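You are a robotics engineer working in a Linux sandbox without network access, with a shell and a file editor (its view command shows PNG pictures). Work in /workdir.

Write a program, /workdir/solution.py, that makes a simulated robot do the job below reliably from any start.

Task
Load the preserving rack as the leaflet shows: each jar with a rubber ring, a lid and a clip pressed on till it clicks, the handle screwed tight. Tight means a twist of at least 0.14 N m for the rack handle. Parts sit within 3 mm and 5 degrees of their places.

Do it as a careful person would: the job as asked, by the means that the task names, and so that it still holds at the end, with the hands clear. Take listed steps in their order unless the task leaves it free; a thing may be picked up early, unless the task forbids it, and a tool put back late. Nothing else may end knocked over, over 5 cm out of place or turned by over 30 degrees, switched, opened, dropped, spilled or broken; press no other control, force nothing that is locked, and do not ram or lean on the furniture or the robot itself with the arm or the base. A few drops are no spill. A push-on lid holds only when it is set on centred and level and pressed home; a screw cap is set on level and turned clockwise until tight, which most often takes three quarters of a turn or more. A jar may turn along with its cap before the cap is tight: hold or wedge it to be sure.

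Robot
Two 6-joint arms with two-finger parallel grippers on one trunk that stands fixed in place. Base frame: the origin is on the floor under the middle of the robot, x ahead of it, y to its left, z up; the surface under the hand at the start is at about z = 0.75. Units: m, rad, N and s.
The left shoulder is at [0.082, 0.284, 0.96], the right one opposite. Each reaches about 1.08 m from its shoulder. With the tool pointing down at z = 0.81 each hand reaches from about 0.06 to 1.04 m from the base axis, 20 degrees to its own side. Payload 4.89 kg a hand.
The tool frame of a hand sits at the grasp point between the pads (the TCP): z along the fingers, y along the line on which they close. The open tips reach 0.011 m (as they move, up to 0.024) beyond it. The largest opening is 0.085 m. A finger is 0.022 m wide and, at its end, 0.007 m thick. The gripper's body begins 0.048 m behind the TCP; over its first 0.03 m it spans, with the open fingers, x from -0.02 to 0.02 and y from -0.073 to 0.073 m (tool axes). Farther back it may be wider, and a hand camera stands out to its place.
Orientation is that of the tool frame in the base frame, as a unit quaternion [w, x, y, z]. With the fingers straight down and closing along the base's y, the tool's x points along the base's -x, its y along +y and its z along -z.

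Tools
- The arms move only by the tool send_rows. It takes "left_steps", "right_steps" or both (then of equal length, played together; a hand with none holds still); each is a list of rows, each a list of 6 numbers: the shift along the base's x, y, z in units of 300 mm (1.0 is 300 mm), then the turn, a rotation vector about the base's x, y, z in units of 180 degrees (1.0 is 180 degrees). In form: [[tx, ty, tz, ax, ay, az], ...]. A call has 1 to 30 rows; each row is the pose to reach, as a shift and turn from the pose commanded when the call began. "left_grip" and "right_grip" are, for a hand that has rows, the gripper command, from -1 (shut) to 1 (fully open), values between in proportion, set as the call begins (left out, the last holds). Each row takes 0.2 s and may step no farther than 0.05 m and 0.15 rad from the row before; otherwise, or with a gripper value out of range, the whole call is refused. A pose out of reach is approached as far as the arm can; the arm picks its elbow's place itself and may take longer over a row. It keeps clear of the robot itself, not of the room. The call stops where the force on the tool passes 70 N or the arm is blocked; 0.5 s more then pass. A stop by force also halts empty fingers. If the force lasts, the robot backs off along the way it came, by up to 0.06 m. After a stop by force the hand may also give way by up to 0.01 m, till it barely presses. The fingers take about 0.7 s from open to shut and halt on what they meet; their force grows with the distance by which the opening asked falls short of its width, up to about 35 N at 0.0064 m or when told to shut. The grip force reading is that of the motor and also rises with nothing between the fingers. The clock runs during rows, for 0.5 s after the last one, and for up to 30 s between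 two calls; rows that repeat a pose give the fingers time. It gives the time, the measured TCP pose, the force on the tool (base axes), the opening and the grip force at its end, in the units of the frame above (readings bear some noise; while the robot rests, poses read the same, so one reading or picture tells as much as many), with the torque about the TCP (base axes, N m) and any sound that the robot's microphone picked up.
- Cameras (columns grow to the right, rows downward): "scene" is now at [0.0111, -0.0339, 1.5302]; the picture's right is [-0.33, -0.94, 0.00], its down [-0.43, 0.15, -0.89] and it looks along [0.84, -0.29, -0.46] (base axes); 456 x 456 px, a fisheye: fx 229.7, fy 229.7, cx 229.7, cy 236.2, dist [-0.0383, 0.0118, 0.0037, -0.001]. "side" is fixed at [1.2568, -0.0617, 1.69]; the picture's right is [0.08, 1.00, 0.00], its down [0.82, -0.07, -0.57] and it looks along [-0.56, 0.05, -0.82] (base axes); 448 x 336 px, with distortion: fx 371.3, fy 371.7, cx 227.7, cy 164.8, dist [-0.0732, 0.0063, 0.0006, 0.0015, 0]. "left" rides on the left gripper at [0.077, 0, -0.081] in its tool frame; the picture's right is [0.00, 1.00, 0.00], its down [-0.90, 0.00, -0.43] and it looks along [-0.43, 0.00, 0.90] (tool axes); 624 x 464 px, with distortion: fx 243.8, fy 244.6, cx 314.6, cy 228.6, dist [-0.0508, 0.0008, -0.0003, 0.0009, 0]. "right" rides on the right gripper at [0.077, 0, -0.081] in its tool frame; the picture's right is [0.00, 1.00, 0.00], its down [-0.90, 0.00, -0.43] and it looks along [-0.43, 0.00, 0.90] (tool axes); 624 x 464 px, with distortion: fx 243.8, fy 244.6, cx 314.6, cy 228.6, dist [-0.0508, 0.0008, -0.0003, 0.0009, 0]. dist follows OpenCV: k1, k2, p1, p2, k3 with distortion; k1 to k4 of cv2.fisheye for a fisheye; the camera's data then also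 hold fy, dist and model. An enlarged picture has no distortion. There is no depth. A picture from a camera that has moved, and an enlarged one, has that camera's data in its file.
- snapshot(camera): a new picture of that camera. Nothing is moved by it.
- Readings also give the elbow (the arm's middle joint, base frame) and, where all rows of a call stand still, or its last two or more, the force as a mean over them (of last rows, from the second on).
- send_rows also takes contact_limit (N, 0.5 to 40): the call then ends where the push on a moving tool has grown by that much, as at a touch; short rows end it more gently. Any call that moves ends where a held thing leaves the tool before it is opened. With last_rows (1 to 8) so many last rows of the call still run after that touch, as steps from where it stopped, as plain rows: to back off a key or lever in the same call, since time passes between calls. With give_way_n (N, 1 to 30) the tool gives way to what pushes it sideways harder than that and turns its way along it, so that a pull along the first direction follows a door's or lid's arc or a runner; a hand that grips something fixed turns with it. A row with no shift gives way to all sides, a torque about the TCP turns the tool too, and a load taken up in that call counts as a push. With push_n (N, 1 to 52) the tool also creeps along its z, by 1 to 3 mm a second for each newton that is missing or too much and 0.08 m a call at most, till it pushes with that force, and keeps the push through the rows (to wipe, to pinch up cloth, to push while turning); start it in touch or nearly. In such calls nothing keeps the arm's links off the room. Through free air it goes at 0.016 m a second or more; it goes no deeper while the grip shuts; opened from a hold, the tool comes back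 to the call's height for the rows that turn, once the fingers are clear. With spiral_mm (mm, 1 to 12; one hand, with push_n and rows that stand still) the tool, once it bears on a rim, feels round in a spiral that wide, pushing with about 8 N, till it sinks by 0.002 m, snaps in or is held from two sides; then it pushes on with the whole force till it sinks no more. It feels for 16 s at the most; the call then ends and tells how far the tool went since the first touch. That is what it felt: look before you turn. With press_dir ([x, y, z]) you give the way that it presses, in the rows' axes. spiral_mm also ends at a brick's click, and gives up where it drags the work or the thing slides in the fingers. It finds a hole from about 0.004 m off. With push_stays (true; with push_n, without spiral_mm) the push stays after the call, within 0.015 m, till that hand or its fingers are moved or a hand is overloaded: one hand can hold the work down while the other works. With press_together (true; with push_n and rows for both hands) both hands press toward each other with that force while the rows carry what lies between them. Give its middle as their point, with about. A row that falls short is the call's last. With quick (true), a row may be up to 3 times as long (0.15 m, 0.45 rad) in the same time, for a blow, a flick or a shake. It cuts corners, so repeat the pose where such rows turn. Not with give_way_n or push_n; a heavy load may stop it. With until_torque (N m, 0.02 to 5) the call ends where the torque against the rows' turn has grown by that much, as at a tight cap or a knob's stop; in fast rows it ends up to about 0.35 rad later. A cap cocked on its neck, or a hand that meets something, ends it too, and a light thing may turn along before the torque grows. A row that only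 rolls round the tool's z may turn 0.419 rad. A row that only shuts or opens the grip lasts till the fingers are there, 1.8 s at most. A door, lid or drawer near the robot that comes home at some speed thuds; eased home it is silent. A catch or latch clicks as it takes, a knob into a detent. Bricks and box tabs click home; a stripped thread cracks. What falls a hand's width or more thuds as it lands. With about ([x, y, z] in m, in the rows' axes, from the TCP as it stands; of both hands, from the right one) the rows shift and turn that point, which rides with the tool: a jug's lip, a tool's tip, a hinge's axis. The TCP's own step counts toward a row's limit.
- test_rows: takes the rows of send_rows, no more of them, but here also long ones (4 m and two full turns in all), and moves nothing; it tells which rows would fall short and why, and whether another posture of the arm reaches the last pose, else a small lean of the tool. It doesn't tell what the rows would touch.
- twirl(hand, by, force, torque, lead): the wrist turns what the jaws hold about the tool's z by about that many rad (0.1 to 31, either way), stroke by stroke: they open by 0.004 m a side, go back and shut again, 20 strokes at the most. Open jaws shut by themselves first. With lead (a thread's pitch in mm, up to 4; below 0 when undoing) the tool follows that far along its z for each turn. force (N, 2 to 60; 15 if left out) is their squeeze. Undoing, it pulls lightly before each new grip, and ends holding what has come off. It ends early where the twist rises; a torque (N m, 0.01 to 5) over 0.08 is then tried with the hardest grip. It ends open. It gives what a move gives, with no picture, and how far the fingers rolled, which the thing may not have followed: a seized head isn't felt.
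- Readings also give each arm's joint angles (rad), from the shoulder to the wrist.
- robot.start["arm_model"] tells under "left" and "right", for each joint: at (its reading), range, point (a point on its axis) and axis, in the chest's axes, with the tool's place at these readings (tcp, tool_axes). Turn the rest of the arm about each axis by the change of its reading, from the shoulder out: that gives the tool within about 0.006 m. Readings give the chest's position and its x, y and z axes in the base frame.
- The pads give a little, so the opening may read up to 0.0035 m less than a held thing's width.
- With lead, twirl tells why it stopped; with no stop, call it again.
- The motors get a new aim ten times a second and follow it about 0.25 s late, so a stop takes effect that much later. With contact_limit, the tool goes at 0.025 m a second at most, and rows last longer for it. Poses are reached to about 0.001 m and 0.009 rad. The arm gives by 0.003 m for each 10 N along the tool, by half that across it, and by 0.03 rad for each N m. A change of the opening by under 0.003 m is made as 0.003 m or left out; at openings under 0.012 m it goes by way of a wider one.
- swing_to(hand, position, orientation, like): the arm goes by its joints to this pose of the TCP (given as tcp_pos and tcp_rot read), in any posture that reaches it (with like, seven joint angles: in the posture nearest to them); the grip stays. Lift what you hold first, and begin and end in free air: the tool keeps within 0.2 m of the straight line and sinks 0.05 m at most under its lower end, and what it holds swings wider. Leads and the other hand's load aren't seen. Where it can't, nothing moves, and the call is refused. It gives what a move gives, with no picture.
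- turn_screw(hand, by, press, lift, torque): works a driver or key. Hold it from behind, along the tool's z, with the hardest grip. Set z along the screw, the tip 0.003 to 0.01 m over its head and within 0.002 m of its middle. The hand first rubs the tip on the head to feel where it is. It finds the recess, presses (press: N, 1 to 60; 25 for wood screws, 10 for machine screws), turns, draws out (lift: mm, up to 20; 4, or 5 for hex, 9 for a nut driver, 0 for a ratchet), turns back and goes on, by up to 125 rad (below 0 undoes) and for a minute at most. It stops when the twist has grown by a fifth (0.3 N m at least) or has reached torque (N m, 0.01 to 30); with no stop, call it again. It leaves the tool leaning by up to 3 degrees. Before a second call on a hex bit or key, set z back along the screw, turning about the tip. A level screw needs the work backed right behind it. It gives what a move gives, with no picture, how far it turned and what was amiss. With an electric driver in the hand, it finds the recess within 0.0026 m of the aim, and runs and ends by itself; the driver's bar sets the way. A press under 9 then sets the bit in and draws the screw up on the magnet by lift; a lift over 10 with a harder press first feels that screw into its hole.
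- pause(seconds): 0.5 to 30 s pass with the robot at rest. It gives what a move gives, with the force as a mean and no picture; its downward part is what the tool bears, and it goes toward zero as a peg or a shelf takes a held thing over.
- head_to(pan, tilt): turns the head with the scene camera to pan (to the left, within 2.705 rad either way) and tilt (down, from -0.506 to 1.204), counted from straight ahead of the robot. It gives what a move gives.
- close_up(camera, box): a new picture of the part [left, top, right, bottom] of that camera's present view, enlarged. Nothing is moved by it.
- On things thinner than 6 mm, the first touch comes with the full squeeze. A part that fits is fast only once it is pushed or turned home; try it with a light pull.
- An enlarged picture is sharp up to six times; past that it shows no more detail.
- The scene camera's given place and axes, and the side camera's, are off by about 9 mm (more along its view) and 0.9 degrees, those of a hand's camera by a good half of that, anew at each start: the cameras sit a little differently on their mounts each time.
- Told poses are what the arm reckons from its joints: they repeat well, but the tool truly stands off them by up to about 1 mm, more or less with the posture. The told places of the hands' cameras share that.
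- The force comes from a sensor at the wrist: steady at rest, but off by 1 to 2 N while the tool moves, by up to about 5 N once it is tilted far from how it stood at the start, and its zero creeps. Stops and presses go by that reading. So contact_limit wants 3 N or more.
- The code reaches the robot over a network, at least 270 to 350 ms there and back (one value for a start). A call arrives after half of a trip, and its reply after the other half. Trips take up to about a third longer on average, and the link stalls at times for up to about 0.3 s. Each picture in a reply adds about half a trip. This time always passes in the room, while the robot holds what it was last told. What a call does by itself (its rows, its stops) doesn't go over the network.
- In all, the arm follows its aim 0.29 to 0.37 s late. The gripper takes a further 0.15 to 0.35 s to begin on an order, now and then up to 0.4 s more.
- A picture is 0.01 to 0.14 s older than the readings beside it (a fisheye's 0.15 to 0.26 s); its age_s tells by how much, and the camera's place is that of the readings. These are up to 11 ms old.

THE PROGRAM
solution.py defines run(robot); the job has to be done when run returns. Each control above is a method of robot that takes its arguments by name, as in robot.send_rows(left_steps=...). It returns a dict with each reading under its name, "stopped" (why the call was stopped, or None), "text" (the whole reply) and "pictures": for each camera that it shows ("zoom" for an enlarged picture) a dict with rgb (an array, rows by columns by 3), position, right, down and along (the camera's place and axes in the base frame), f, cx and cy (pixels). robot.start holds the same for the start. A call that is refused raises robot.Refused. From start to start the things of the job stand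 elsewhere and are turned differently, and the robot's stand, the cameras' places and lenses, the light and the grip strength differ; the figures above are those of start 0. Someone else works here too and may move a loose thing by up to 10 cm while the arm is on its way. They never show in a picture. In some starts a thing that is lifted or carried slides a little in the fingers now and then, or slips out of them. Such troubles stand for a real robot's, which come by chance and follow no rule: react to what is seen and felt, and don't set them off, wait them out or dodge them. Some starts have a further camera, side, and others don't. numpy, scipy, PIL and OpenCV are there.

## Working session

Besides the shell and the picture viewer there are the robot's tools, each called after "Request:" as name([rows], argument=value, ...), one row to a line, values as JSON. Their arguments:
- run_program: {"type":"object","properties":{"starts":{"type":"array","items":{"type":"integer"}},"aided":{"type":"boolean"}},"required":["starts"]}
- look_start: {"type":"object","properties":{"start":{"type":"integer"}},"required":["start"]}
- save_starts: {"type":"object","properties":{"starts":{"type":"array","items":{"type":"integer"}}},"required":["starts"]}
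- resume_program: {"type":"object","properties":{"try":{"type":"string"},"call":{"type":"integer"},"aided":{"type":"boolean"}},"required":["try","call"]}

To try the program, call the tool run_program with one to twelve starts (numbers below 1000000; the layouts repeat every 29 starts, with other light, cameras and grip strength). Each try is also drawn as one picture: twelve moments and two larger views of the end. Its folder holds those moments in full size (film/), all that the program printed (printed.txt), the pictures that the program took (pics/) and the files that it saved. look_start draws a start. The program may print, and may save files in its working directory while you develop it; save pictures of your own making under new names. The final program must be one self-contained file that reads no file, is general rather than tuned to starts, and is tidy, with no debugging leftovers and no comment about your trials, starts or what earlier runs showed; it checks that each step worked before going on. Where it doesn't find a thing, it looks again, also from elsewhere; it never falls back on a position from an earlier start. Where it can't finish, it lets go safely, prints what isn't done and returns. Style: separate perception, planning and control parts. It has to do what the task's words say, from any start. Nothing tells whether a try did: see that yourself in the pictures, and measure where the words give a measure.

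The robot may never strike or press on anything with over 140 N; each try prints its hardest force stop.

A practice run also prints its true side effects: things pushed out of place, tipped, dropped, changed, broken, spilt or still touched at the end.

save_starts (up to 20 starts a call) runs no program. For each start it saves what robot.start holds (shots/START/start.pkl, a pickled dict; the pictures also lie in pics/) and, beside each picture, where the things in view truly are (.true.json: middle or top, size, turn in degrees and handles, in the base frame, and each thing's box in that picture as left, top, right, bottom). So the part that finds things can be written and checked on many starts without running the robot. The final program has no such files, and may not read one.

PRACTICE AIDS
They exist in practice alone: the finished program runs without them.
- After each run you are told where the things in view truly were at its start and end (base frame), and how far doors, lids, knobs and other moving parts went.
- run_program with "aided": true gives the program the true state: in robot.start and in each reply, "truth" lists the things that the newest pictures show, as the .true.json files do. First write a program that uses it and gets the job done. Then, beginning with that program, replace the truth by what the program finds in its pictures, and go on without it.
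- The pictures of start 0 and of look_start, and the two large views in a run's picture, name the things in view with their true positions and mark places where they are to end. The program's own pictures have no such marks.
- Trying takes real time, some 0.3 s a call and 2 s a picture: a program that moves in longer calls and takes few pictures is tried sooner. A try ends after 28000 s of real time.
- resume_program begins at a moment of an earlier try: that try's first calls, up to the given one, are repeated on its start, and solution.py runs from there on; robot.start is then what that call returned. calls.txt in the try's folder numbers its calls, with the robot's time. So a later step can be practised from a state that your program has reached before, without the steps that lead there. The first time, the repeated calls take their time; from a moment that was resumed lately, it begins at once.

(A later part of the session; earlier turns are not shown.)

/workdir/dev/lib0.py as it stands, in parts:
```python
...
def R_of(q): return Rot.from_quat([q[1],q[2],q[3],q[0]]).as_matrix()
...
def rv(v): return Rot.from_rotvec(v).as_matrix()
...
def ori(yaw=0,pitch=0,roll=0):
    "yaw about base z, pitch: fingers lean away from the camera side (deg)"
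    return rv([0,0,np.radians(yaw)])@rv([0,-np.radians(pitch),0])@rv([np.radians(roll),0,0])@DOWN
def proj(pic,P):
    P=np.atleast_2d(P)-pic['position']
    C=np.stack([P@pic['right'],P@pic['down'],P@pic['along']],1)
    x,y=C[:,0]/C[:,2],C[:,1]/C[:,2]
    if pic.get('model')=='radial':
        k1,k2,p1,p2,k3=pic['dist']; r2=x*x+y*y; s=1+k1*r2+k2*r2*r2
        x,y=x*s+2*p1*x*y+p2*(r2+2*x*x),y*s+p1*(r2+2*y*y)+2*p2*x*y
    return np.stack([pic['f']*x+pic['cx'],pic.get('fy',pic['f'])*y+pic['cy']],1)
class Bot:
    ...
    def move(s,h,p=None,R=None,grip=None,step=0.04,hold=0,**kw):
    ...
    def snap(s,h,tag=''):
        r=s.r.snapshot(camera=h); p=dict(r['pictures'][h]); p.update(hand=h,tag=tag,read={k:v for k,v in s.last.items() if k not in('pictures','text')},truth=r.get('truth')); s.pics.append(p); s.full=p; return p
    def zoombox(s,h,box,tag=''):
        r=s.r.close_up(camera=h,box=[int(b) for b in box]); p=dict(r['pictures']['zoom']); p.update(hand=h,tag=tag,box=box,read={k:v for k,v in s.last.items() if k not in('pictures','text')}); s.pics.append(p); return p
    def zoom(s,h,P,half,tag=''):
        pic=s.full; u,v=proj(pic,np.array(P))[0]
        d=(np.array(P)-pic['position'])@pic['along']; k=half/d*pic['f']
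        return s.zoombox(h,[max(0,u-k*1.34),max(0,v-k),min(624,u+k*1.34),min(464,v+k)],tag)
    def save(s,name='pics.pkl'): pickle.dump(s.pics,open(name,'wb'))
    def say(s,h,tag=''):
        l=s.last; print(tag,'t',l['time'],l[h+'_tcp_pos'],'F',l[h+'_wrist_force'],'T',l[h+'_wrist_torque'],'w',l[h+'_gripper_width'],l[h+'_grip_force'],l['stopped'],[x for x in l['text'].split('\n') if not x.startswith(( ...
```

View /workdir/dev/b.png

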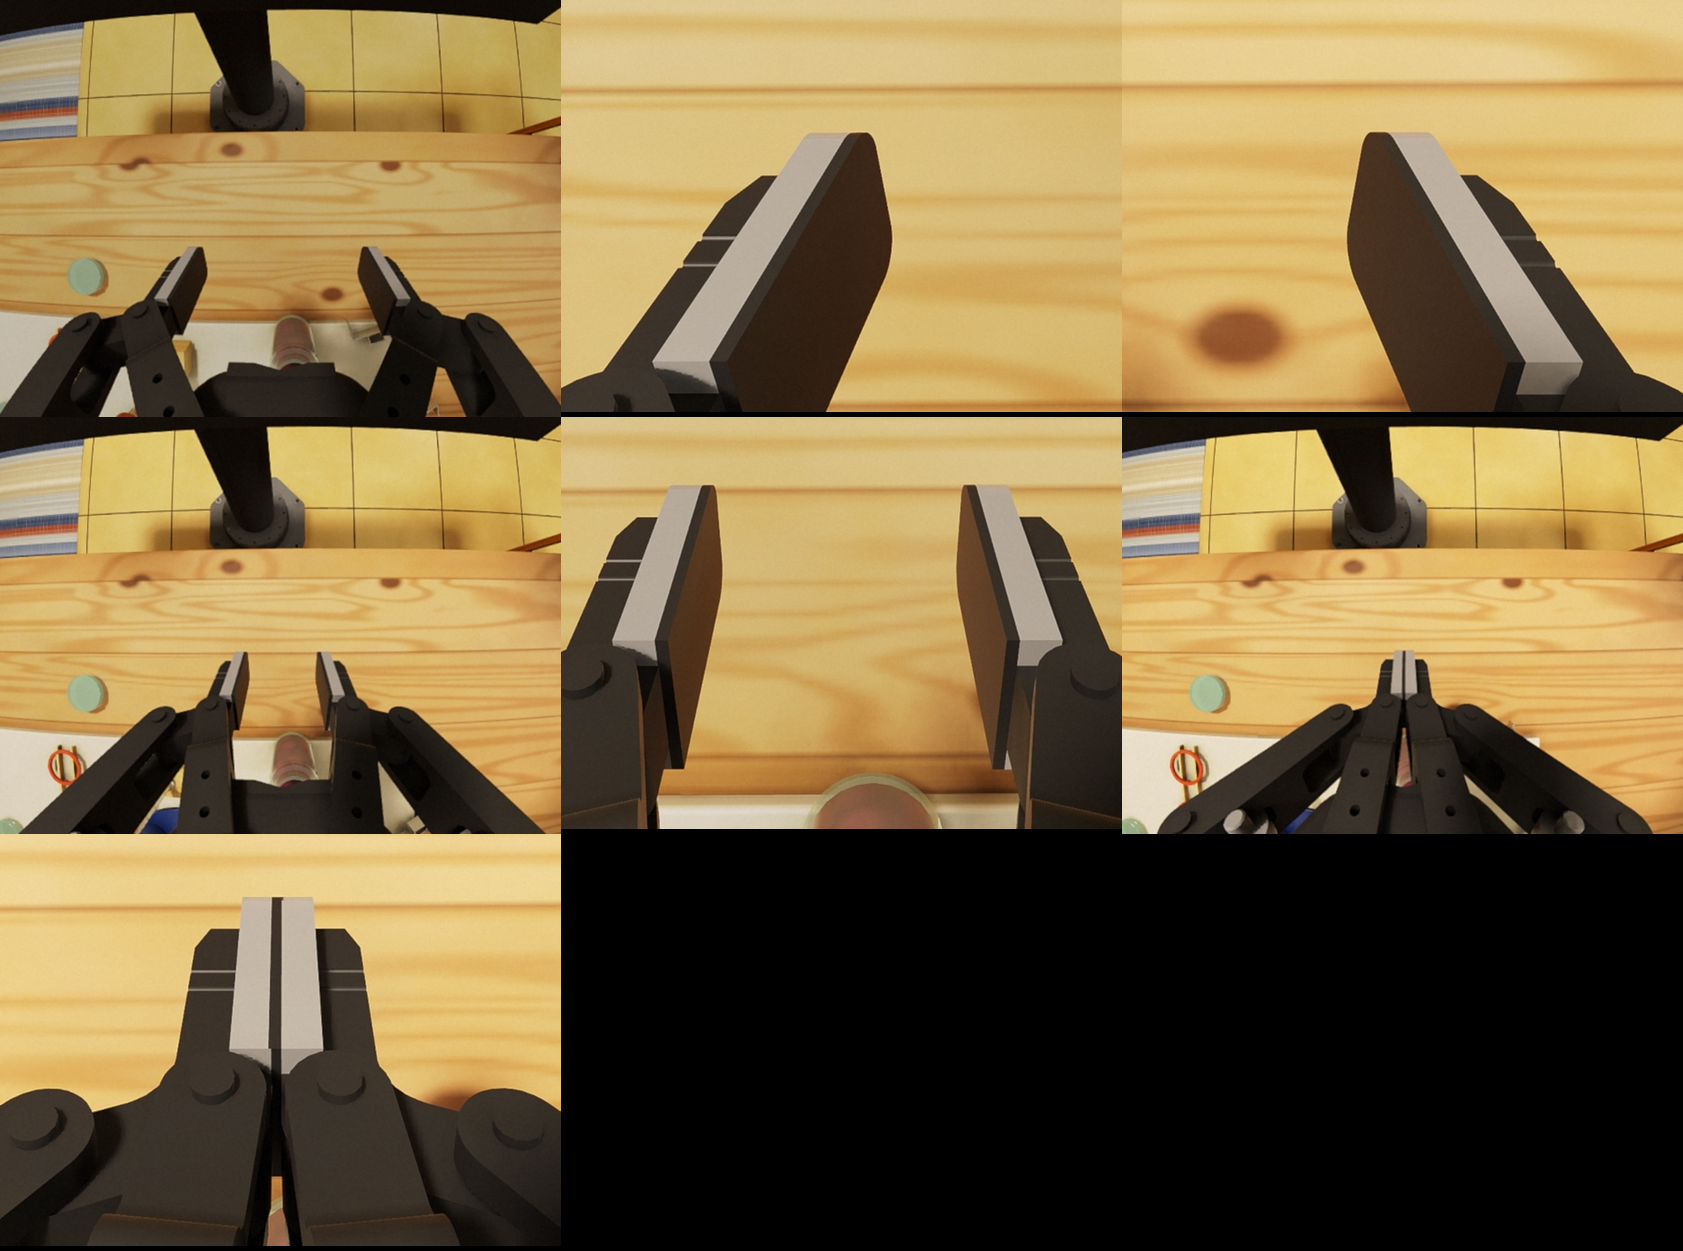

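```bash
cd /workdir; cat > /tmp/a.py <<'E'
import sys; sys.path.insert(0,'dev')
from lib0 import *
np.set_printoptions(suppress=True,linewidth=160)
for run in ['runs/006_start0','runs/006_start4']:
  pics=pickle.load(open(run+'/pics.pkl','rb'))
  for h in('right',):
    for p in [p for p in pics if p['hand']==h]:
        R=R_of(p['read'][h+'_tcp_rot']); C=np.stack([p['right'],p['down'],p['along']],1)
        M=Rot.from_euler('ZX',[90,-25.5],degrees=True).as_matrix()
        M=np.array([[0,1,0],[-np.cos(np.radians(25.5)),0,-np.sin(np.radians(25.5))],[-np.sin(np.radians(25.5)),0,np.cos(np.radians(25.5))]]).T
        R2=C@M.T
        print(p['tag'],(1000*R2.T@(p['position']-p['read'][h+'_tcp_pos'])).round(2),np.degrees(Rot.from_matrix(R.T@R2).as_rotvec()).round(2),p['position'],p['age_s'],p['f'],p['cx'],p['cy'],p.get('box'),p['rgb'].shape[:2])
T=[]
for s in range(29):
    d=pickle.load(open(f'shots/{s}/start.pkl','rb'))
    for h in('left','right'):
        p=d['pictures'][h]; m=d['arm_model'][h]; R=np.array(m['tool_axes']).T; C=np.stack([p['right'],p['down'],p['along']],1)
        T.append(np.r_[1000*R.T@(p['position']-d[h+'_tcp_pos']),1000*(np.array(m['tcp'])+d['chest position']-d[h+'_tcp_pos']),np.degrees(Rot.from_matrix(R.T@C@M.T).as_rotvec()),p['f'],p['cx'],p['cy'],p['dist'][0],p['rgb'].shape[0]])
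T=np.array(T); print(T.mean(0).round(3)); print(T.std(0).round(3)); print(T[:8].round(2))
E
python3 /tmp/a.py
```

```text
cal [ 77.76   0.11 -81.34] [ 0.02 -0.1   0.04] [ 0.5825 -0.2001  1.1011] 0.046 243.8 314.6 228.6 None (464, 624)
cal [ 77.49   0.43 -81.13] [ 0.16 -0.07  0.04] [ 0.6212 -0.2671  1.1011] 0.032 243.8 314.6 228.6 None (464, 624)
cal [ 76.62   0.52 -81.08] [0.09 0.22 0.11] [ 0.697  -0.2669  1.1012] 0.031 243.8 314.6 228.6 None (464, 624)
cal [ 77.55  -0.06 -81.54] [-0.01 -0.03  0.03] [ 0.5823 -0.2     1.1014] 0.026 243.8 314.6 228.6 None (464, 624)
cal [ 76.92  -0.52 -81.3 ] [-0.05 -0.08 -0.06] [ 0.6208 -0.133   1.1012] 0.034 243.8 314.6 228.6 None (464, 624)
cal [ 76.39  -0.24 -81.23] [ 0.   -0.05 -0.04] [ 0.6856 -0.1286  1.1012] 0.043 243.8 314.6 228.6 None (464, 624)
cal [ 77.1   -0.39 -81.12] [ 0.12 -0.12 -0.02] [ 0.7239 -0.1998  1.0867] 0.025 243.8 314.6 228.6 None (464, 624)
cal [ 77.21  -0.25 -81.68] [0.08 0.01 0.06] [ 0.5094 -0.2006  1.0301] 0.027 243.8 314.6 228.6 None (464, 624)
cal [ 77.48  -0.4  -81.38] [-0.05  0.01  0.11] [ 0.583  -0.0721  1.0761] 0.033 243.8 314.6 228.6 None (464, 624)
cal [ 77.48   0.08 -81.28] [ 0.16 -0.05  0.  ] [ 0.5827 -0.3283  1.0766] 0.052 243.8 314.6 228.6 None (464, 624)
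fing [ 77.25  -0.46 -80.98] [-0.04 -0.08  0.12] [ 0.464  -0.1991  1.0562] 0.033 243.8 314.6 228.6 None (464, 624)
fingz [ 77.25  -0.46 -80.98] [-0.04 -0.08  0.12] [ 0.464  -0.1991  1.0562] 0.053 1031.6 726.4 -48.1 [150, 240, 290, 344] (458, 624)
fingz [ 77.25  -0.46 -80.98] [-0.04 -0.08  0.11] [ 0.464  -0.1991  1.0562] 0.05 1034.5 -105.8 -48.3 [340, 240, 480, 344] (458, 624)
fing [ 77.25  -0.35 -80.98] [-0.04 -0.08  0.11] [ 0.464  -0.199   1.0562] 0.032 243.8 314.6 228.6 None (464, 624)
fingz [ 77.25  -0.35 -80.98] [-0.04 -0.08  0.11] [ 0.464  -0.199   1.0562] 0.048 866.5 311.0 -40.5 [230, 240, 400, 366] (458, 624)
fing [ 77.25  -0.45 -80.98] [-0.04 -0.08  0.11] [ 0.464  -0.1991  1.0562] 0.05 243.8 314.6 228.6 None (464, 624)
fingz [ 77.25  -0.35 -80.98] [-0.04 -0.08  0.11] [ 0.464  -0.199   1.0562] 0.044 866.5 311.0 -40.5 [230, 240, 400, 366] (458, 624)
cal [ 77.07   0.67 -81.44] [-0.01  0.05  0.03] [ 0.5831 -0.1995  1.1011] 0.022 243.8 314.6 228.6 None (464, 624)
cal [ 76.6    0.16 -81.14] [-0.    0.11  0.1 ] [ 0.6216 -0.2664  1.1016] 0.043 243.8 314.6 228.6 None (464, 624)
cal [ 76.34  -0.36 -81.22] [0.03 0.04 0.13] [ 0.6984 -0.2659  1.1017] 0.03 243.8 314.6 228.6 None (464, 624)
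cal [ 76.82   0.54 -81.09] [-0.05  0.04  0.  ] [ 0.5837 -0.1988  1.1009] 0.035 243.8 314.6 228.6 None (464, 624)
cal [ 77.37   0.   -81.18] [0.01 0.04 0.08] [ 0.6214 -0.1328  1.1007] 0.033 243.8 314.6 228.6 None (464, 624)
cal [ 77.53  -0.09 -81.19] [-0.03 -0.07  0.03] [ 0.686  -0.1272  1.1015] 0.044 243.8 314.6 228.6 None (464, 624)
cal [ 77.04   0.6  -81.13] [0.06 0.06 0.13] [ 0.7247 -0.1992  1.0864] 0.017 243.8 314.6 228.6 None (464, 624)
cal [ 77.11   0.46 -81.03] [ 0.02 -0.    0.06] [ 0.5093 -0.1994  1.0299] 0.039 243.8 314.6 228.6 None (464, 624)
cal [ 77.32   0.47 -81.28] [0.03 0.02 0.06] [ 0.5829 -0.0714  1.0762] 0.039 243.8 314.6 228.6 None (464, 624)
cal [ 76.98   0.62 -80.85] [0.07 0.01 0.04] [ 0.5832 -0.3272  1.0767] 0.028 243.8 314.6 228.6 None (464, 624)
fing [ 77.     0.63 -81.13] [-0.11  0.14  0.15] [ 0.4649 -0.1992  1.0559] 0.04 243.8 314.6 228.6 None (464, 624)
fingz [ 77.     0.73 -81.14] [-0.1   0.14  0.14] [ 0.4649 -0.1991  1.0559] 0.041 1031.6 726.4 -48.1 [150, 240, 290, 344] (458, 624)
fingz [ 77.     0.63 -81.13] [-0.1   0.14  0.14] [ 0.4649 -0.1992  1.0559] 0.033 1034.5 -105.8 -48.3 [340, 240, 480, 344] (458, 624)
fing [ 77.05   0.74 -81.22] [-0.11  0.14  0.14] [ 0.4649 -0.1991  1.0559] 0.02 243.8 314.6 228.6 None (464, 624)
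fingz [ 77.05   0.74 -81.22] [-0.11  0.14  0.14] [ 0.4649 -0.1991  1.0559] 0.022 866.5 311.0 -40.5 [230, 240, 400, 366] (458, 624)
fing [ 77.     0.74 -81.13] [-0.11  0.14  0.14] [ 0.4649 -0.1991  1.0559] 0.043 243.8 314.6 228.6 None (464, 624)
fingz [ 77.01   0.73 -81.13] [-0.11  0.14  0.14] [ 0.4649 -0.1991  1.0559] 0.045 866.5 311.0 -40.5 [230, 240, 400, 366] (458, 624)
[ 76.929   0.043 -81.411  -0.003   0.079  -0.007   0.014  -0.013  -0.003 243.8   314.6   228.6    -0.051 464.   ]
[0.429 0.358 0.279 0.14  0.145 0.155 0.052 0.053 0.053 0.    0.    0.    0.    0.   ]
[[ 76.61   0.07 -81.39   0.     0.1   -0.2    0.06  -0.09   0.03 243.8  314.6  228.6   -0.05 464.  ]
 [ 77.26  -0.19 -81.34   0.2    0.     0.1    0.05  -0.07   0.02 243.8  314.6  228.6   -0.05 464.  ]
 [ 76.52  -0.   -81.77   0.2    0.2    0.1   -0.03   0.01   0.   243.8  314.6  228.6   -0.05 464.  ]
 [ 77.22   0.39 -81.18   0.3    0.2   -0.1   -0.01   0.02   0.01 243.8  314.6  228.6   -0.05 464.  ]
 [ 77.06  -0.3  -81.63  -0.1   -0.1   -0.1    0.07  -0.01  -0.05 243.8  314.6  228.6   -0.05 464.  ]
 [ 76.59   0.42 -81.21  -0.3   -0.1   -0.1    0.06  -0.02  -0.04 243.8  314.6  228.6   -0.05 464.  ]
 [ 76.72  -0.   -81.78  -0.3    0.2    0.1    0.06  -0.07  -0.   243.8  314.6  228.6   -0.05 464.  ]
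 [ 77.4    0.79 -81.1    0.1    0.3    0.1    0.06  -0.07   0.01 243.8  314.6  228.6   -0.05 464.  ]]
```

```bash
cd /workdir; cat > dev/ba1.py <<'E'
import sys; sys.path.insert(0,'dev')
from lib0 import *
from scipy.optimize import least_squares
np.set_printoptions(suppress=True,linewidth=170)
a=np.radians(25.5); M=np.array([[0,1,0],[-np.cos(a),0,-np.sin(a)],[-np.sin(a),0,np.cos(a)]]).T
def camR(p):
    C=np.stack([p['right'],p['down'],p['along']],1); u,_,vt=np.linalg.svd(C); return u@vt
def undist(uv,f,fy,cx,cy,d):
    x0=(uv[:,0]-cx)/f; y0=(uv[:,1]-cy)/fy; x,y=x0,y0; k1,k2,p1,p2=d[:4]
    for _ in range(8):
        r2=x*x+y*y; s=1+k1*r2+k2*r2*r2
        x,y=(x0-2*p1*x*y-p2*(r2+2*x*x))/s,(y0-p1*(r2+2*y*y)-2*p2*x*y)/s
    v=np.c_[x,y,np.ones(len(x))]; return v/np.linalg.norm(v,axis=1)[:,None]
for run in sys.argv[1:]:
  pics=pickle.load(open(run+'/pics.pkl','rb'))
  for h in('right','left'):
    P=[p for p in pics if p['hand']==h and p['tag']=='cal']; p=P[0]; n=len(P)
    sift=cv2.SIFT_create(2500,contrastThreshold=0.015,enable_precise_upscale=True); F=[]
    for p in P:
        g=cv2.cvtColor(p['rgb'],cv2.COLOR_RGB2GRAY)
        m=np.full(g.shape,255,np.uint8); m[260:]=0; m[260:400,245:385]=255
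        k,d=sift.detectAndCompute(g,m); F.append((np.array([q.pt for q in k]),d))
    bf=cv2.BFMatcher(); I=[];J=[];UA=[];UB=[]
    for i in range(n):
        for j in range(i):
            for m,n2 in bf.knnMatch(F[i][1],F[j][1],k=2):
                if m.distance<0.7*n2.distance: I.append(i);J.append(j);UA.append(F[i][0][m.queryIdx]);UB.append(F[j][0][m.trainIdx])
    I,J,UA,UB=map(np.array,(I,J,UA,UB))
    C=np.array([camR(p) for p in P]); Rt=C@M.T
    posA=np.array([p['position'] for p in P]); posB=np.array([p['read'][h+'_tcp_pos'] for p in P])+Rt@np.array([0.077,0,-0.0814])
    def epi(c,Rr,k,sel):
        K=(p['f']+k[0],p['fy']+k[0],p['cx']+k[1],p['cy']+k[2],p['dist']+np.array([k[3]/100,0,0,0,0]))
        a=np.einsum('nij,nj->ni',Rr[I[sel]],undist(UA[sel],*K)); b=np.einsum('nij,nj->ni',Rr[J[sel]],undist(UB[sel],*K)); t=c[J[sel]]-c[I[sel]]
        n1=np.cross(t,a); n2=np.cross(t,b)
        return 244*np.sum(n1*b,1)/np.sqrt(np.sum(n1*n1,1)+np.sum(n2*n2,1)+1e-12)
    def res(x,sel,pos,useK,free):
        c=pos+Rt@x[:3]/1000; Rr=Rt@rv(np.radians(x[3:6]))@M; k=x[6:10]*useK
        pri=[x[6:10]*0.01]
        if free:
            e=x[10:].reshape(-1,6); c=c+e[:,:3]/1000; Rr=Rot.from_rotvec(np.radians(e[:,3:])).as_matrix()@Rr; pri.append((e/[.5,.5,.5,.05,.05,.05]).ravel()*0.15)
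        return np.r_[epi(c,Rr,k,sel),np.concatenate(pri)]
    sel=np.linalg.norm(posA[I]-posA[J],axis=1)>0.03
    sel&=np.abs(epi(posA,C,np.zeros(4),np.ones(len(I),bool)))<12
    print(run,h,sel.sum())
    for name,pos,useK,free in(('cam',posA,0,0),('tcp',posB,0,0),('cam+K',posA,1,0),('tcp+K',posB,1,0),('free',posA,0,1),('free+K',posA,1,1)):
        x=np.zeros(10+free*6*n)
        if free: x[:6]=x0[:6]
        for fs in((2,0.3) if not free else (0.3,)): x=least_squares(res,x,args=(sel,pos,useK,free),loss='cauchy',f_scale=fs,max_nfev=25).x
        x0=x; r=res(x,sel,pos,useK,free)[:sel.sum()]
        print('   ',name.ljust(7),x[:3].round(2),x[3:6].round(3),x[6:10].round(2),'med',np.median(np.abs(r)).round(3), x[10:].reshape(-1,6).std(0).round(3) if free else '')
E
python3 dev/ba1.py runs/006_start0 runs/006_start4 runs/006_start9
```

```text
runs/006_start0 right 1540
    cam     [-4.76 -1.29  3.06] [ 0.12   0.121 -0.395] [0. 0. 0. 0.] med 0.53 
    tcp     [-5.43 -1.08  5.9 ] [ 0.122  0.125 -0.355] [0. 0. 0. 0.] med 0.54 
    cam+K   [-4.61 -1.39  2.85] [ 0.123  0.145 -0.39 ] [ 0.05 -0.08 -0.15  0.02] med 0.527 
    tcp+K   [-5.28 -0.74  5.55] [ 0.111  0.1   -0.371] [ 0.26  0.3   0.11 -0.  ] med 0.536 
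    free    [-5.77 -0.83  4.39] [ 0.174  0.172 -0.331] [ 0. -0.  0.  0.] med 0.474 [0.674 0.732 0.656 0.094 0.086 0.06 ]
    free+K  [  8.24   0.06 -28.02] [ 0.211 -1.93  -0.746] [47.62  0.96 10.32  4.19] med 0.484 [0.857 1.514 1.226 1.011 0.971 0.576]
runs/006_start0 left 2172
    cam     [ 0.6   1.4  -3.06] [0.156 0.464 0.188] [0. 0. 0. 0.] med 0.301 
    tcp     [ 0.23  1.48 -2.06] [0.159 0.476 0.206] [0. 0. 0. 0.] med 0.303 
    cam+K   [ 1.75  0.81 -5.37] [0.216 0.456 0.238] [ 1.91 -0.75  0.08  0.15] med 0.304 
    tcp+K   [ 1.55  0.79 -4.39] [0.216 0.478 0.261] [ 1.86 -0.82 -0.11  0.12] med 0.303 
    free    [ 0.64  1.53 -3.92] [0.144 0.524 0.265] [-0. -0.  0.  0.] med 0.28 [0.684 0.622 0.401 0.08  0.113 0.047]
    free+K  [ 2.53  1.03 -4.45] [ 0.209 -0.189  0.317] [13.32 -0.62  2.85  0.41] med 0.28 [0.432 0.824 0.924 0.347 0.202 0.182]
runs/006_start4 right 1743
    cam     [-8.78  4.56  2.88] [-0.387  0.358 -0.289] [0. 0. 0. 0.] med 0.511 
    tcp     [-8.62  4.54  2.82] [-0.378  0.349 -0.325] [0. 0. 0. 0.] med 0.504 
    cam+K   [-8.99  2.42  6.28] [-0.194  0.635 -0.137] [ 0.08 -2.48 -1.49  0.12] med 0.514 
    tcp+K   [-8.23  2.45  4.4 ] [-0.217  0.648 -0.193] [ 1.44 -2.26 -1.35  0.31] med 0.51 
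    free    [-9.4   4.67  4.5 ] [-0.375  0.446 -0.261] [-0. -0.  0.  0.] med 0.489 [0.337 0.932 0.588 0.162 0.049 0.107]
    free+K  [-4.2   2.67 -8.71] [-0.241 -1.227 -0.279] [27.87 -1.28  7.97  0.94] med 0.485 [0.538 1.46  0.897 0.712 0.8   0.359]
runs/006_start4 left 2418
    cam     [ 2.6   2.23 -0.71] [ 0.004 -0.253  0.159] [0. 0. 0. 0.] med 0.328 
    tcp     [1.72 2.24 2.42] [-0.012 -0.254  0.191] [0. 0. 0. 0.] med 0.317 
    cam+K   [ 3.84  1.9  -3.19] [ 0.057 -0.183  0.214] [ 1.96 -0.53 -0.31  0.19] med 0.328 
    tcp+K   [2.79 1.68 0.32] [ 0.05  -0.216  0.261] [ 1.67 -0.75 -0.19  0.12] med 0.319 
    free    [1.88 2.08 2.6 ] [ 0.023 -0.267  0.012] [-0. -0. -0. -0.] med 0.298 [0.249 0.234 0.372 0.026 0.033 0.032]
    free+K  [ 5.08  1.73 -3.84] [ 0.085 -0.933  0.069] [10.88 -0.5   2.67  0.25] med 0.294 [0.314 0.249 0.627 0.264 0.237 0.151]
runs/006_start9 right 2052
    cam     [-2.49 -0.09 10.11] [ 0.376 -0.268 -0.92 ] [0. 0. 0. 0.] med 0.333 
    tcp     [-2.2   0.05  8.44] [ 0.377 -0.265 -0.863] [0. 0. 0. 0.] med 0.327 
    cam+K   [-1.76 -1.21  8.62] [ 0.473 -0.236 -0.84 ] [ 1.23 -1.34 -0.1   0.15] med 0.325 
    tcp+K   [-1.22 -0.9   7.32] [ 0.466 -0.206 -0.775] [ 1.47 -1.18 -0.41  0.15] med 0.31 
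    free    [-2.29  0.69  8.01] [ 0.405 -0.2   -0.471] [ 0. -0.  0. -0.] med 0.271 [0.771 0.32  0.515 0.043 0.14  0.052]
    free+K  [-1.03  1.16  4.14] [ 0.433 -0.237 -0.441] [4.71 0.09 0.59 0.42] med 0.275 [0.286 0.337 0.59  0.106 0.038 0.06 ]
runs/006_start9 left 2440
    cam     [-2.71 -1.09 -0.06] [ 0.585 -0.533  0.508] [0. 0. 0. 0.] med 0.43 
    tcp     [-2.82 -1.14  0.19] [ 0.569 -0.541  0.491] [0. 0. 0. 0.] med 0.439 
    cam+K   [-2.19 -0.63 -0.84] [ 0.579 -0.477  0.499] [ 0.88  0.34 -0.27  0.08] med 0.43 
    tcp+K   [-2.65 -0.54 -0.29] [ 0.543 -0.503  0.469] [ 0.21  0.55 -0.15  0.05] med 0.438 
    free    [-3.13 -1.01  0.67] [ 0.545 -0.519  0.577] [-0. -0. -0.  0.] med 0.406 [0.41  0.97  0.519 0.144 0.07  0.033]
    free+K  [ 0.92 -0.31 -6.79] [ 0.557 -1.357  0.492] [11.31  0.44  2.86  0.03] med 0.408 [0.518 0.967 0.485 0.322 0.347 0.19 ]
```

```bash
cd /workdir; sed -i "s|l=s.last; print(tag,'t'|l=s.last; log(tag,'t'|" dev/lib0.py; cat >> dev/lib0.py <<'E'
def log(*a):
    with open('log.txt','a') as f: print(*a,file=f)
def aim(target,R,dist,up=12):
    "tcp position so that the camera sees target `up` degrees above its axis"
    a=np.radians(25.5-up); d=R@np.array([-np.sin(a),0,np.cos(a)])
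    return np.array(target)-dist*d-R@np.array([0.077,0,-0.0814])
E
cat dev/lib0.py > solution.py; cat >> solution.py <<'E'
def run(robot):
    b=Bot(robot)
    T=robot.start['truth']; T=T['things'] if isinstance(T,dict) else T
    rings=np.array(sorted(t['centre'] for t in T if t['name']=='rubber ring')); y0=rings[0][1]
    log(rings)
    x0=0.675 if abs((rings[0][0]-0.675+0.04)%0.08-0.04)<0.01 else 0.725
    rack=np.array([x0+0.145,y0+0.168,0.775]); ring=np.array([x0,y0,0.772])
    for h in ('right','left'):
        o='left' if h=='right' else 'right'
        b.move(o,[0.45,0.55 if o=='left' else -0.55,1.1],ori())
        b.move(h,[0.5,-0.3 if h=='right' else 0.3,0.95],ori(0,-10),hold=2); b.snap(h,'fing')
        b.zoombox(h,[150,240,290,344],'fingz'); b.zoombox(h,[340,240,480,344],'fingz'); b.zoombox(h,[140,200,490,460],'fingm')
        b.move(h,[0.6,-0.2 if h=='right' else 0.1,1.0],ori())
        tgt=ring+[0.04,0,0] if h=='right' else None
        for yaw,pitch,dist in [(0,0,0.25),(0,25,0.3),(60,0,0.25),(120,-10,0.25),(0,-10,0.33),(-60,15,0.27),(-120,0,0.27),(0,10,0.27)]:
            if h=='left': pitch=max(pitch,0)*1.3 if abs(yaw)<90 else -15
            R=ori(yaw,pitch); p=aim(rack,R,dist+0.04,8)
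            if h=='left' and np.hypot(p[0]-0.06,p[1]-0.42)>0.88: p[:2]=np.array([0.06,0.42])+(p[:2]-[0.06,0.42])*0.88/np.hypot(p[0]-0.06,p[1]-0.42)
            p[2]=max(p[2],0.96)
            b.move(h,p,R,hold=2); b.say(h); b.snap(h,'rackf'); b.zoom(h,rack,0.1,'rack')
            if h=='right':
                u=proj(b.full,tgt)[0]
                if 60<u[0]<560 and 40<u[1]<260: b.zoom(h,tgt,0.07,'ring')
        b.move(h,[0.6,-0.2 if h=='right' else 0.1,1.05],ori())
    b.save()
E
```

```text
(no output)
```

Request:
run_program(starts=[0,3,13,14,23,26], aided=true)

```text
start 0: the program ran to its end; ended at 98 s after 70 calls; force stops 0; side effects: none; picture: runs/007_start0/film.png
truly, at the start (base frame, m): plum jar middle [0.642, 0.131, 0.804], turned 134.0 degrees; rubber ring middle [0.675, -0.2, 0.77], turned -90.0 degrees; glass lid middle [0.567, -0.169, 0.756], turned -153.0 degrees; plum jar middle [0.755, 0.135, 0.804], turned -90.0 degrees; rubber ring middle [0.755, -0.2, 0.77], turned -90.0 degrees; glass lid middle [0.806, -0.328, 0.768], turned -172.0 degrees; plum jar middle [0.835, 0.135, 0.804], turned -90.0 degrees; rubber ring middle [0.835, -0.2, 0.77], turned -90.0 degrees; glass lid middle [0.938, -0.381, 0.765], turned 76.0 degrees; plum jar middle [0.934, 0.138, 0.804], turned -76.0 degrees; rubber ring middle [0.915, -0.2, 0.77], turned -90.0 degrees; glass lid middle [0.915, -0.285, 0.768], turned -90.0 degrees; spring clip middle [0.631, 0.24, 0.769], turned 107.0 degrees; spring clip middle [0.768, 0.312, 0.768], turned -70.0 degrees; spring clip middle [0.744, 0.202, 0.769], turned 175.0 degrees; spring clip middle [0.93, 0.261, 0.769], turned -22.0 degrees
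truly, at the end (base frame, m): plum jar middle [0.642, 0.131, 0.804], turned 134.0 degrees; rubber ring middle [0.675, -0.2, 0.77], turned -90.0 degrees; glass lid middle [0.567, -0.169, 0.756], turned -153.0 degrees; plum jar middle [0.755, 0.135, 0.804], turned -90.0 degrees; rubber ring middle [0.755, -0.2, 0.77], turned -90.0 degrees; glass lid middle [0.806, -0.328, 0.768], turned -172.0 degrees; plum jar middle [0.835, 0.135, 0.804], turned -90.0 degrees; rubber ring middle [0.835, -0.2, 0.77], turned -90.0 degrees; glass lid middle [0.938, -0.381, 0.765], turned 76.0 degrees; plum jar middle [0.934, 0.138, 0.804], turned -76.0 degrees; rubber ring middle [0.915, -0.2, 0.77], turned -90.0 degrees; glass lid middle [0.915, -0.285, 0.768], turned -90.0 degrees; spring clip middle [0.631, 0.24, 0.769], turned 107.0 degrees; spring clip middle [0.768, 0.312, 0.768], turned -70.0 degrees; spring clip middle [0.744, 0.202, 0.769], turned 175.0 degrees; spring clip middle [0.93, 0.261, 0.769], turned -22.0 degrees

start 3: the program ran to its end; ended at 98 s after 69 calls; force stops 0; side effects: none; picture: runs/007_start3/film.png
truly, at the start (base frame, m): plum jar middle [0.579, 0.038, 0.792], turned -101.0 degrees; rubber ring middle [0.675, -0.25, 0.77], turned -90.0 degrees; glass lid middle [0.636, -0.354, 0.768], turned 156.0 degrees; plum jar middle [0.755, 0.085, 0.804], turned -90.0 degrees; rubber ring middle [0.755, -0.25, 0.77], turned -90.0 degrees; glass lid middle [0.75, -0.365, 0.768], turned 82.0 degrees; plum jar middle [0.835, 0.085, 0.804], turned -90.0 degrees; rubber ring middle [0.835, -0.25, 0.77], turned -90.0 degrees; glass lid middle [0.868, -0.351, 0.768], turned -4.0 degrees; plum jar middle [0.932, 0.13, 0.804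], turned -56.0 degrees; rubber ring middle [0.915, -0.25, 0.77], turned -90.0 degrees; glass lid middle [0.953, -0.425, 0.764], turned -115.0 degrees; spring clip middle [0.663, -0.14, 0.769], turned -152.0 degrees; spring clip middle [0.827, 0.234, 0.769], turned -67.0 degrees; spring clip middle [0.737, 0.209, 0.769], turned -169.0 degrees; spring clip middle [0.948, 0.242, 0.769], turned -177.0 degrees
truly, at the end (base frame, m): plum jar middle [0.579, 0.038, 0.792], turned -101.0 degrees; rubber ring middle [0.675, -0.25, 0.77], turned -90.0 degrees; glass lid middle [0.636, -0.354, 0.768], turned 156.0 degrees; plum jar middle [0.755, 0.085, 0.804], turned -90.0 degrees; rubber ring middle [0.755, -0.25, 0.77], turned -90.0 degrees; glass lid middle [0.75, -0.365, 0.768], turned 82.0 degrees; plum jar middle [0.835, 0.085, 0.804], turned -90.0 degrees; rubber ring middle [0.835, -0.25, 0.77], turned -90.0 degrees; glass lid middle [0.868, -0.351, 0.768], turned -4.0 degrees; plum jar middle [0.932, 0.13, 0.804], turned -56.0 degrees; rubber ring middle [0.915, -0.25, 0.77], turned -90.0 degrees; glass lid middle [0.953, -0.425, 0.764], turned -115.0 degrees; spring clip middle [0.663, -0.14, 0.769], turned -152.0 degrees; spring clip middle [0.827, 0.234, 0.769], turned -67.0 degrees; spring clip middle [0.737, 0.209, 0.769], turned -169.0 degrees; spring clip middle [0.948, 0.242, 0.769], turned -177.0 degrees

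start 13: the program ran to its end; ended at 98 s after 69 calls; force stops 0; side effects: none; picture: runs/007_start13/film.png
truly, at the start (base frame, m): plum jar middle [0.581, -0.038, 0.792], turned -51.0 degrees; rubber ring middle [0.675, -0.25, 0.77], turned -90.0 degrees; glass lid middle [0.649, -0.323, 0.768], turned -163.0 degrees; plum jar middle [0.755, 0.085, 0.804], turned -90.0 degrees; rubber ring middle [0.755, -0.25, 0.77], turned -90.0 degrees; glass lid middle [0.793, -0.337, 0.768], turned 45.0 degrees; plum jar middle [0.835, 0.085, 0.804], turned -90.0 degrees; rubber ring middle [0.835, -0.25, 0.77], turned -90.0 degrees; glass lid middle [0.802, -0.426, 0.767], turned 162.0 degrees; plum jar middle [0.915, 0.085, 0.804], turned -90.0 degrees; rubber ring middle [0.915, -0.25, 0.77], turned -90.0 degrees; glass lid middle [0.918, -0.359, 0.768], turned 98.0 degrees; spring clip middle [0.591, -0.137, 0.757], turned -112.0 degrees; spring clip middle [0.926, 0.243, 0.769], turned 2.0 degrees; spring clip middle [0.786, 0.188, 0.769], turned 51.0 degrees; spring clip middle [0.845, 0.241, 0.769], turned -80.0 degrees
truly, at the end (base frame, m): plum jar middle [0.581, -0.038, 0.792], turned -51.0 degrees; rubber ring middle [0.675, -0.25, 0.77], turned -90.0 degrees; glass lid middle [0.649, -0.323, 0.768], turned -163.0 degrees; plum jar middle [0.755, 0.085, 0.804], turned -90.0 degrees; rubber ring middle [0.755, -0.25, 0.77], turned -90.0 degrees; glass lid middle [0.793, -0.337, 0.768], turned 45.0 degrees; plum jar middle [0.835, 0.085, 0.804], turned -90.0 degrees; rubber ring middle [0.835, -0.25, 0.77], turned -90.0 degrees; glass lid middle [0.802, -0.426, 0.767], turned 162.0 degrees; plum jar middle [0.915, 0.085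, 0.804], turned -90.0 degrees; rubber ring middle [0.915, -0.25, 0.77], turned -90.0 degrees; glass lid middle [0.918, -0.359, 0.768], turned 98.0 degrees; spring clip middle [0.591, -0.137, 0.757], turned -112.0 degrees; spring clip middle [0.926, 0.243, 0.769], turned 2.0 degrees; spring clip middle [0.786, 0.188, 0.769], turned 51.0 degrees; spring clip middle [0.845, 0.241, 0.769], turned -80.0 degrees

start 14: the program ran to its end; ended at 91 s after 69 calls; force stops 0; side effects: none; picture: runs/007_start14/film.png
truly, at the start (base frame, m): plum jar middle [0.596, 0.095, 0.792], turned 79.0 degrees; rubber ring middle [0.675, -0.25, 0.77], turned -90.0 degrees; glass lid middle [0.654, -0.341, 0.768], turned 24.0 degrees; plum jar middle [0.761, 0.065, 0.804], turned 17.0 degrees; rubber ring middle [0.755, -0.25, 0.77], turned -90.0 degrees; glass lid middle [0.76, -0.43, 0.765], turned 100.0 degrees; plum jar middle [0.835, 0.085, 0.804], turned -90.0 degrees; rubber ring middle [0.835, -0.25, 0.77], turned -90.0 degrees; glass lid middle [0.839, -0.428, 0.766], turned -70.0 degrees; plum jar middle [0.915, 0.085, 0.804], turned -90.0 degrees; rubber ring middle [0.915, -0.25, 0.77], turned -90.0 degrees; glass lid middle [0.915, -0.335, 0.768], turned -90.0 degrees; spring clip middle [0.613, 0.165, 0.763], turned -48.0 degrees; spring clip middle [0.868, 0.218, 0.769], turned 6.0 degrees; spring clip middle [0.778, 0.208, 0.769], turned 83.0 degrees; spring clip middle [0.953, 0.158, 0.769], turned 179.0 degrees
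truly, at the end (base frame, m): plum jar middle [0.596, 0.095, 0.792], turned 79.0 degrees; rubber ring middle [0.675, -0.25, 0.77], turned -90.0 degrees; glass lid middle [0.654, -0.341, 0.768], turned 24.0 degrees; plum jar middle [0.761, 0.065, 0.804], turned 17.0 degrees; rubber ring middle [0.755, -0.25, 0.77], turned -90.0 degrees; glass lid middle [0.76, -0.43, 0.765], turned 100.0 degrees; plum jar middle [0.835, 0.085, 0.804], turned -90.0 degrees; rubber ring middle [0.835, -0.25, 0.77], turned -90.0 degrees; glass lid middle [0.839, -0.428, 0.766], turned -70.0 degrees; plum jar middle [0.915, 0.085, 0.804], turned -90.0 degrees; rubber ring middle [0.915, -0.25, 0.77], turned -90.0 degrees; glass lid middle [0.915, -0.335, 0.768], turned -90.0 degrees; spring clip middle [0.613, 0.165, 0.763], turned -48.0 degrees; spring clip middle [0.868, 0.218, 0.769], turned 6.0 degrees; spring clip middle [0.778, 0.208, 0.769], turned 83.0 degrees; spring clip middle [0.953, 0.158, 0.769], turned 179.0 degrees

start 23: the program ran to its end; ended at 97 s after 70 calls; force stops 0; side effects: none; picture: runs/007_start23/film.png
truly, at the start (base frame, m): plum jar middle [0.543, 0.216, 0.777], turned -91.0 degrees; rubber ring middle [0.675, -0.2, 0.77], turned -90.0 degrees; glass lid middle [0.605, 0.004, 0.763], turned -54.0 degrees; plum jar middle [0.755, 0.135, 0.804], turned -90.0 degrees; rubber ring middle [0.755, -0.2, 0.77], turned -90.0 degrees; glass lid middle [0.859, -0.377, 0.766], turned 26.0 degrees; plum jar middle [0.835, 0.135, 0.804], turned -90.0 degrees; rubber ring middle [0.835, -0.2, 0.77], turned -90.0 degrees; glass lid middle [0.917, -0.282, 0.768], turned 52.0 degrees; plum jar middle [0.915, 0.135, 0.804], turned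 -90.0 degrees; rubber ring middle [0.915, -0.2, 0.77], turned -90.0 degrees; glass lid middle [0.953, -0.371, 0.764], turned 157.0 degrees; spring clip middle [0.613, 0.091, 0.763], turned 89.0 degrees; spring clip middle [0.808, 0.279, 0.769], turned 167.0 degrees; spring clip middle [0.939, 0.262, 0.769], turned -54.0 degrees; spring clip middle [0.915, 0.215, 0.782], turned 0.0 degrees
truly, at the end (base frame, m): plum jar middle [0.543, 0.216, 0.777], turned -91.0 degrees; rubber ring middle [0.675, -0.2, 0.77], turned -90.0 degrees; glass lid middle [0.605, 0.004, 0.763], turned -54.0 degrees; plum jar middle [0.755, 0.135, 0.804], turned -90.0 degrees; rubber ring middle [0.755, -0.2, 0.77], turned -90.0 degrees; glass lid middle [0.859, -0.377, 0.766], turned 26.0 degrees; plum jar middle [0.835, 0.135, 0.804], turned -90.0 degrees; rubber ring middle [0.835, -0.2, 0.77], turned -90.0 degrees; glass lid middle [0.917, -0.282, 0.768], turned 52.0 degrees; plum jar middle [0.915, 0.135, 0.804], turned -90.0 degrees; rubber ring middle [0.915, -0.2, 0.77], turned -90.0 degrees; glass lid middle [0.953, -0.371, 0.764], turned 157.0 degrees; spring clip middle [0.613, 0.091, 0.763], turned 89.0 degrees; spring clip middle [0.808, 0.279, 0.769], turned 167.0 degrees; spring clip middle [0.939, 0.262, 0.769], turned -54.0 degrees; spring clip middle [0.915, 0.215, 0.782], turned 0.0 degrees

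start 26: the program ran to its end; ended at 94 s after 70 calls; force stops 0; side effects: none; picture: runs/007_start26/film.png
truly, at the start (base frame, m): plum jar middle [0.66, -0.122, 0.804], turned -89.0 degrees; rubber ring middle [0.675, -0.2, 0.77], turned -90.0 degrees; glass lid middle [0.667, -0.302, 0.768], turned 110.0 degrees; plum jar middle [0.755, 0.135, 0.804], turned -90.0 degrees; rubber ring middle [0.755, -0.2, 0.77], turned -90.0 degrees; glass lid middle [0.747, -0.358, 0.768], turned -90.0 degrees; plum jar middle [0.835, 0.135, 0.804], turned -90.0 degrees; rubber ring middle [0.835, -0.2, 0.77], turned -90.0 degrees; glass lid middle [0.831, -0.352, 0.768], turned -166.0 degrees; plum jar middle [0.909, 0.125, 0.804], turned 172.0 degrees; rubber ring middle [0.915, -0.2, 0.77], turned -90.0 degrees; glass lid middle [0.931, -0.279, 0.768], turned 33.0 degrees; spring clip middle [0.583, 0.004, 0.757], turned 129.0 degrees; spring clip middle [0.755, 0.215, 0.782], turned 0.0 degrees; spring clip middle [0.737, 0.317, 0.767], turned 91.0 degrees; spring clip middle [0.813, 0.271, 0.769], turned -161.0 degrees
truly, at the end (base frame, m): plum jar middle [0.66, -0.122, 0.804], turned -89.0 degrees; rubber ring middle [0.675, -0.2, 0.77], turned -90.0 degrees; glass lid middle [0.667, -0.302, 0.768], turned 110.0 degrees; plum jar middle [0.755, 0.135, 0.804], turned -90.0 degrees; rubber ring middle [0.755, -0.2, 0.77], turned -90.0 degrees; glass lid middle [0.747, -0.358, 0.768], turned -90.0 degrees; plum jar middle [0.835, 0.135, 0.804], turned -90.0 degrees; rubber ring middle [0.835, -0.2, 0.77], turned -90.0 degrees; glass lid middle [0.831, -0.352, 0.768], turned -166.0 degrees; plum jar middle [0.909, 0.125, 0.804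], turned 172.0 degrees; rubber ring middle [0.915, -0.2, 0.77], turned -90.0 degrees; glass lid middle [0.931, -0.279, 0.768], turned 33.0 degrees; spring clip middle [0.583, 0.004, 0.757], turned 129.0 degrees; spring clip middle [0.755, 0.215, 0.782], turned 0.0 degrees; spring clip middle [0.737, 0.317, 0.767], turned 91.0 degrees; spring clip middle [0.813, 0.271, 0.769], turned -161.0 degrees
```

```bash
cd /workdir; cat > /tmp/a.py <<'E'
import sys; sys.path.insert(0,'dev')
from lib0 import *
pics=pickle.load(open('runs/007_start0/pics.pkl','rb'))
ims=[p['rgb'] for p in pics if p['tag']=='rack' and p['hand']=='right'][:2]+[p['rgb'] for p in pics if p['tag']=='ring'][:1]+[p['rgb'] for p in pics if p['tag']=='fingm'][:1]
W=np.zeros((2*464,2*624,3),np.uint8)
for k,i in enumerate(ims): W[k//2*464:k//2*464+i.shape[0],k%2*624:k%2*624+i.shape[1]]=i
cv2.imwrite('dev/a.png',W[...,::-1])
p=[p for p in pics if p['tag']=='rack'][0]; print(p['position'],p['f'],p['cx'],p['cy'],p['along'])
E
python3 /tmp/a.py
```

```text
[ 0.7314 -0.0327  1.0514] 645.5 310.0 323.3 [ 0.4334 -0.0011 -0.9012]
```

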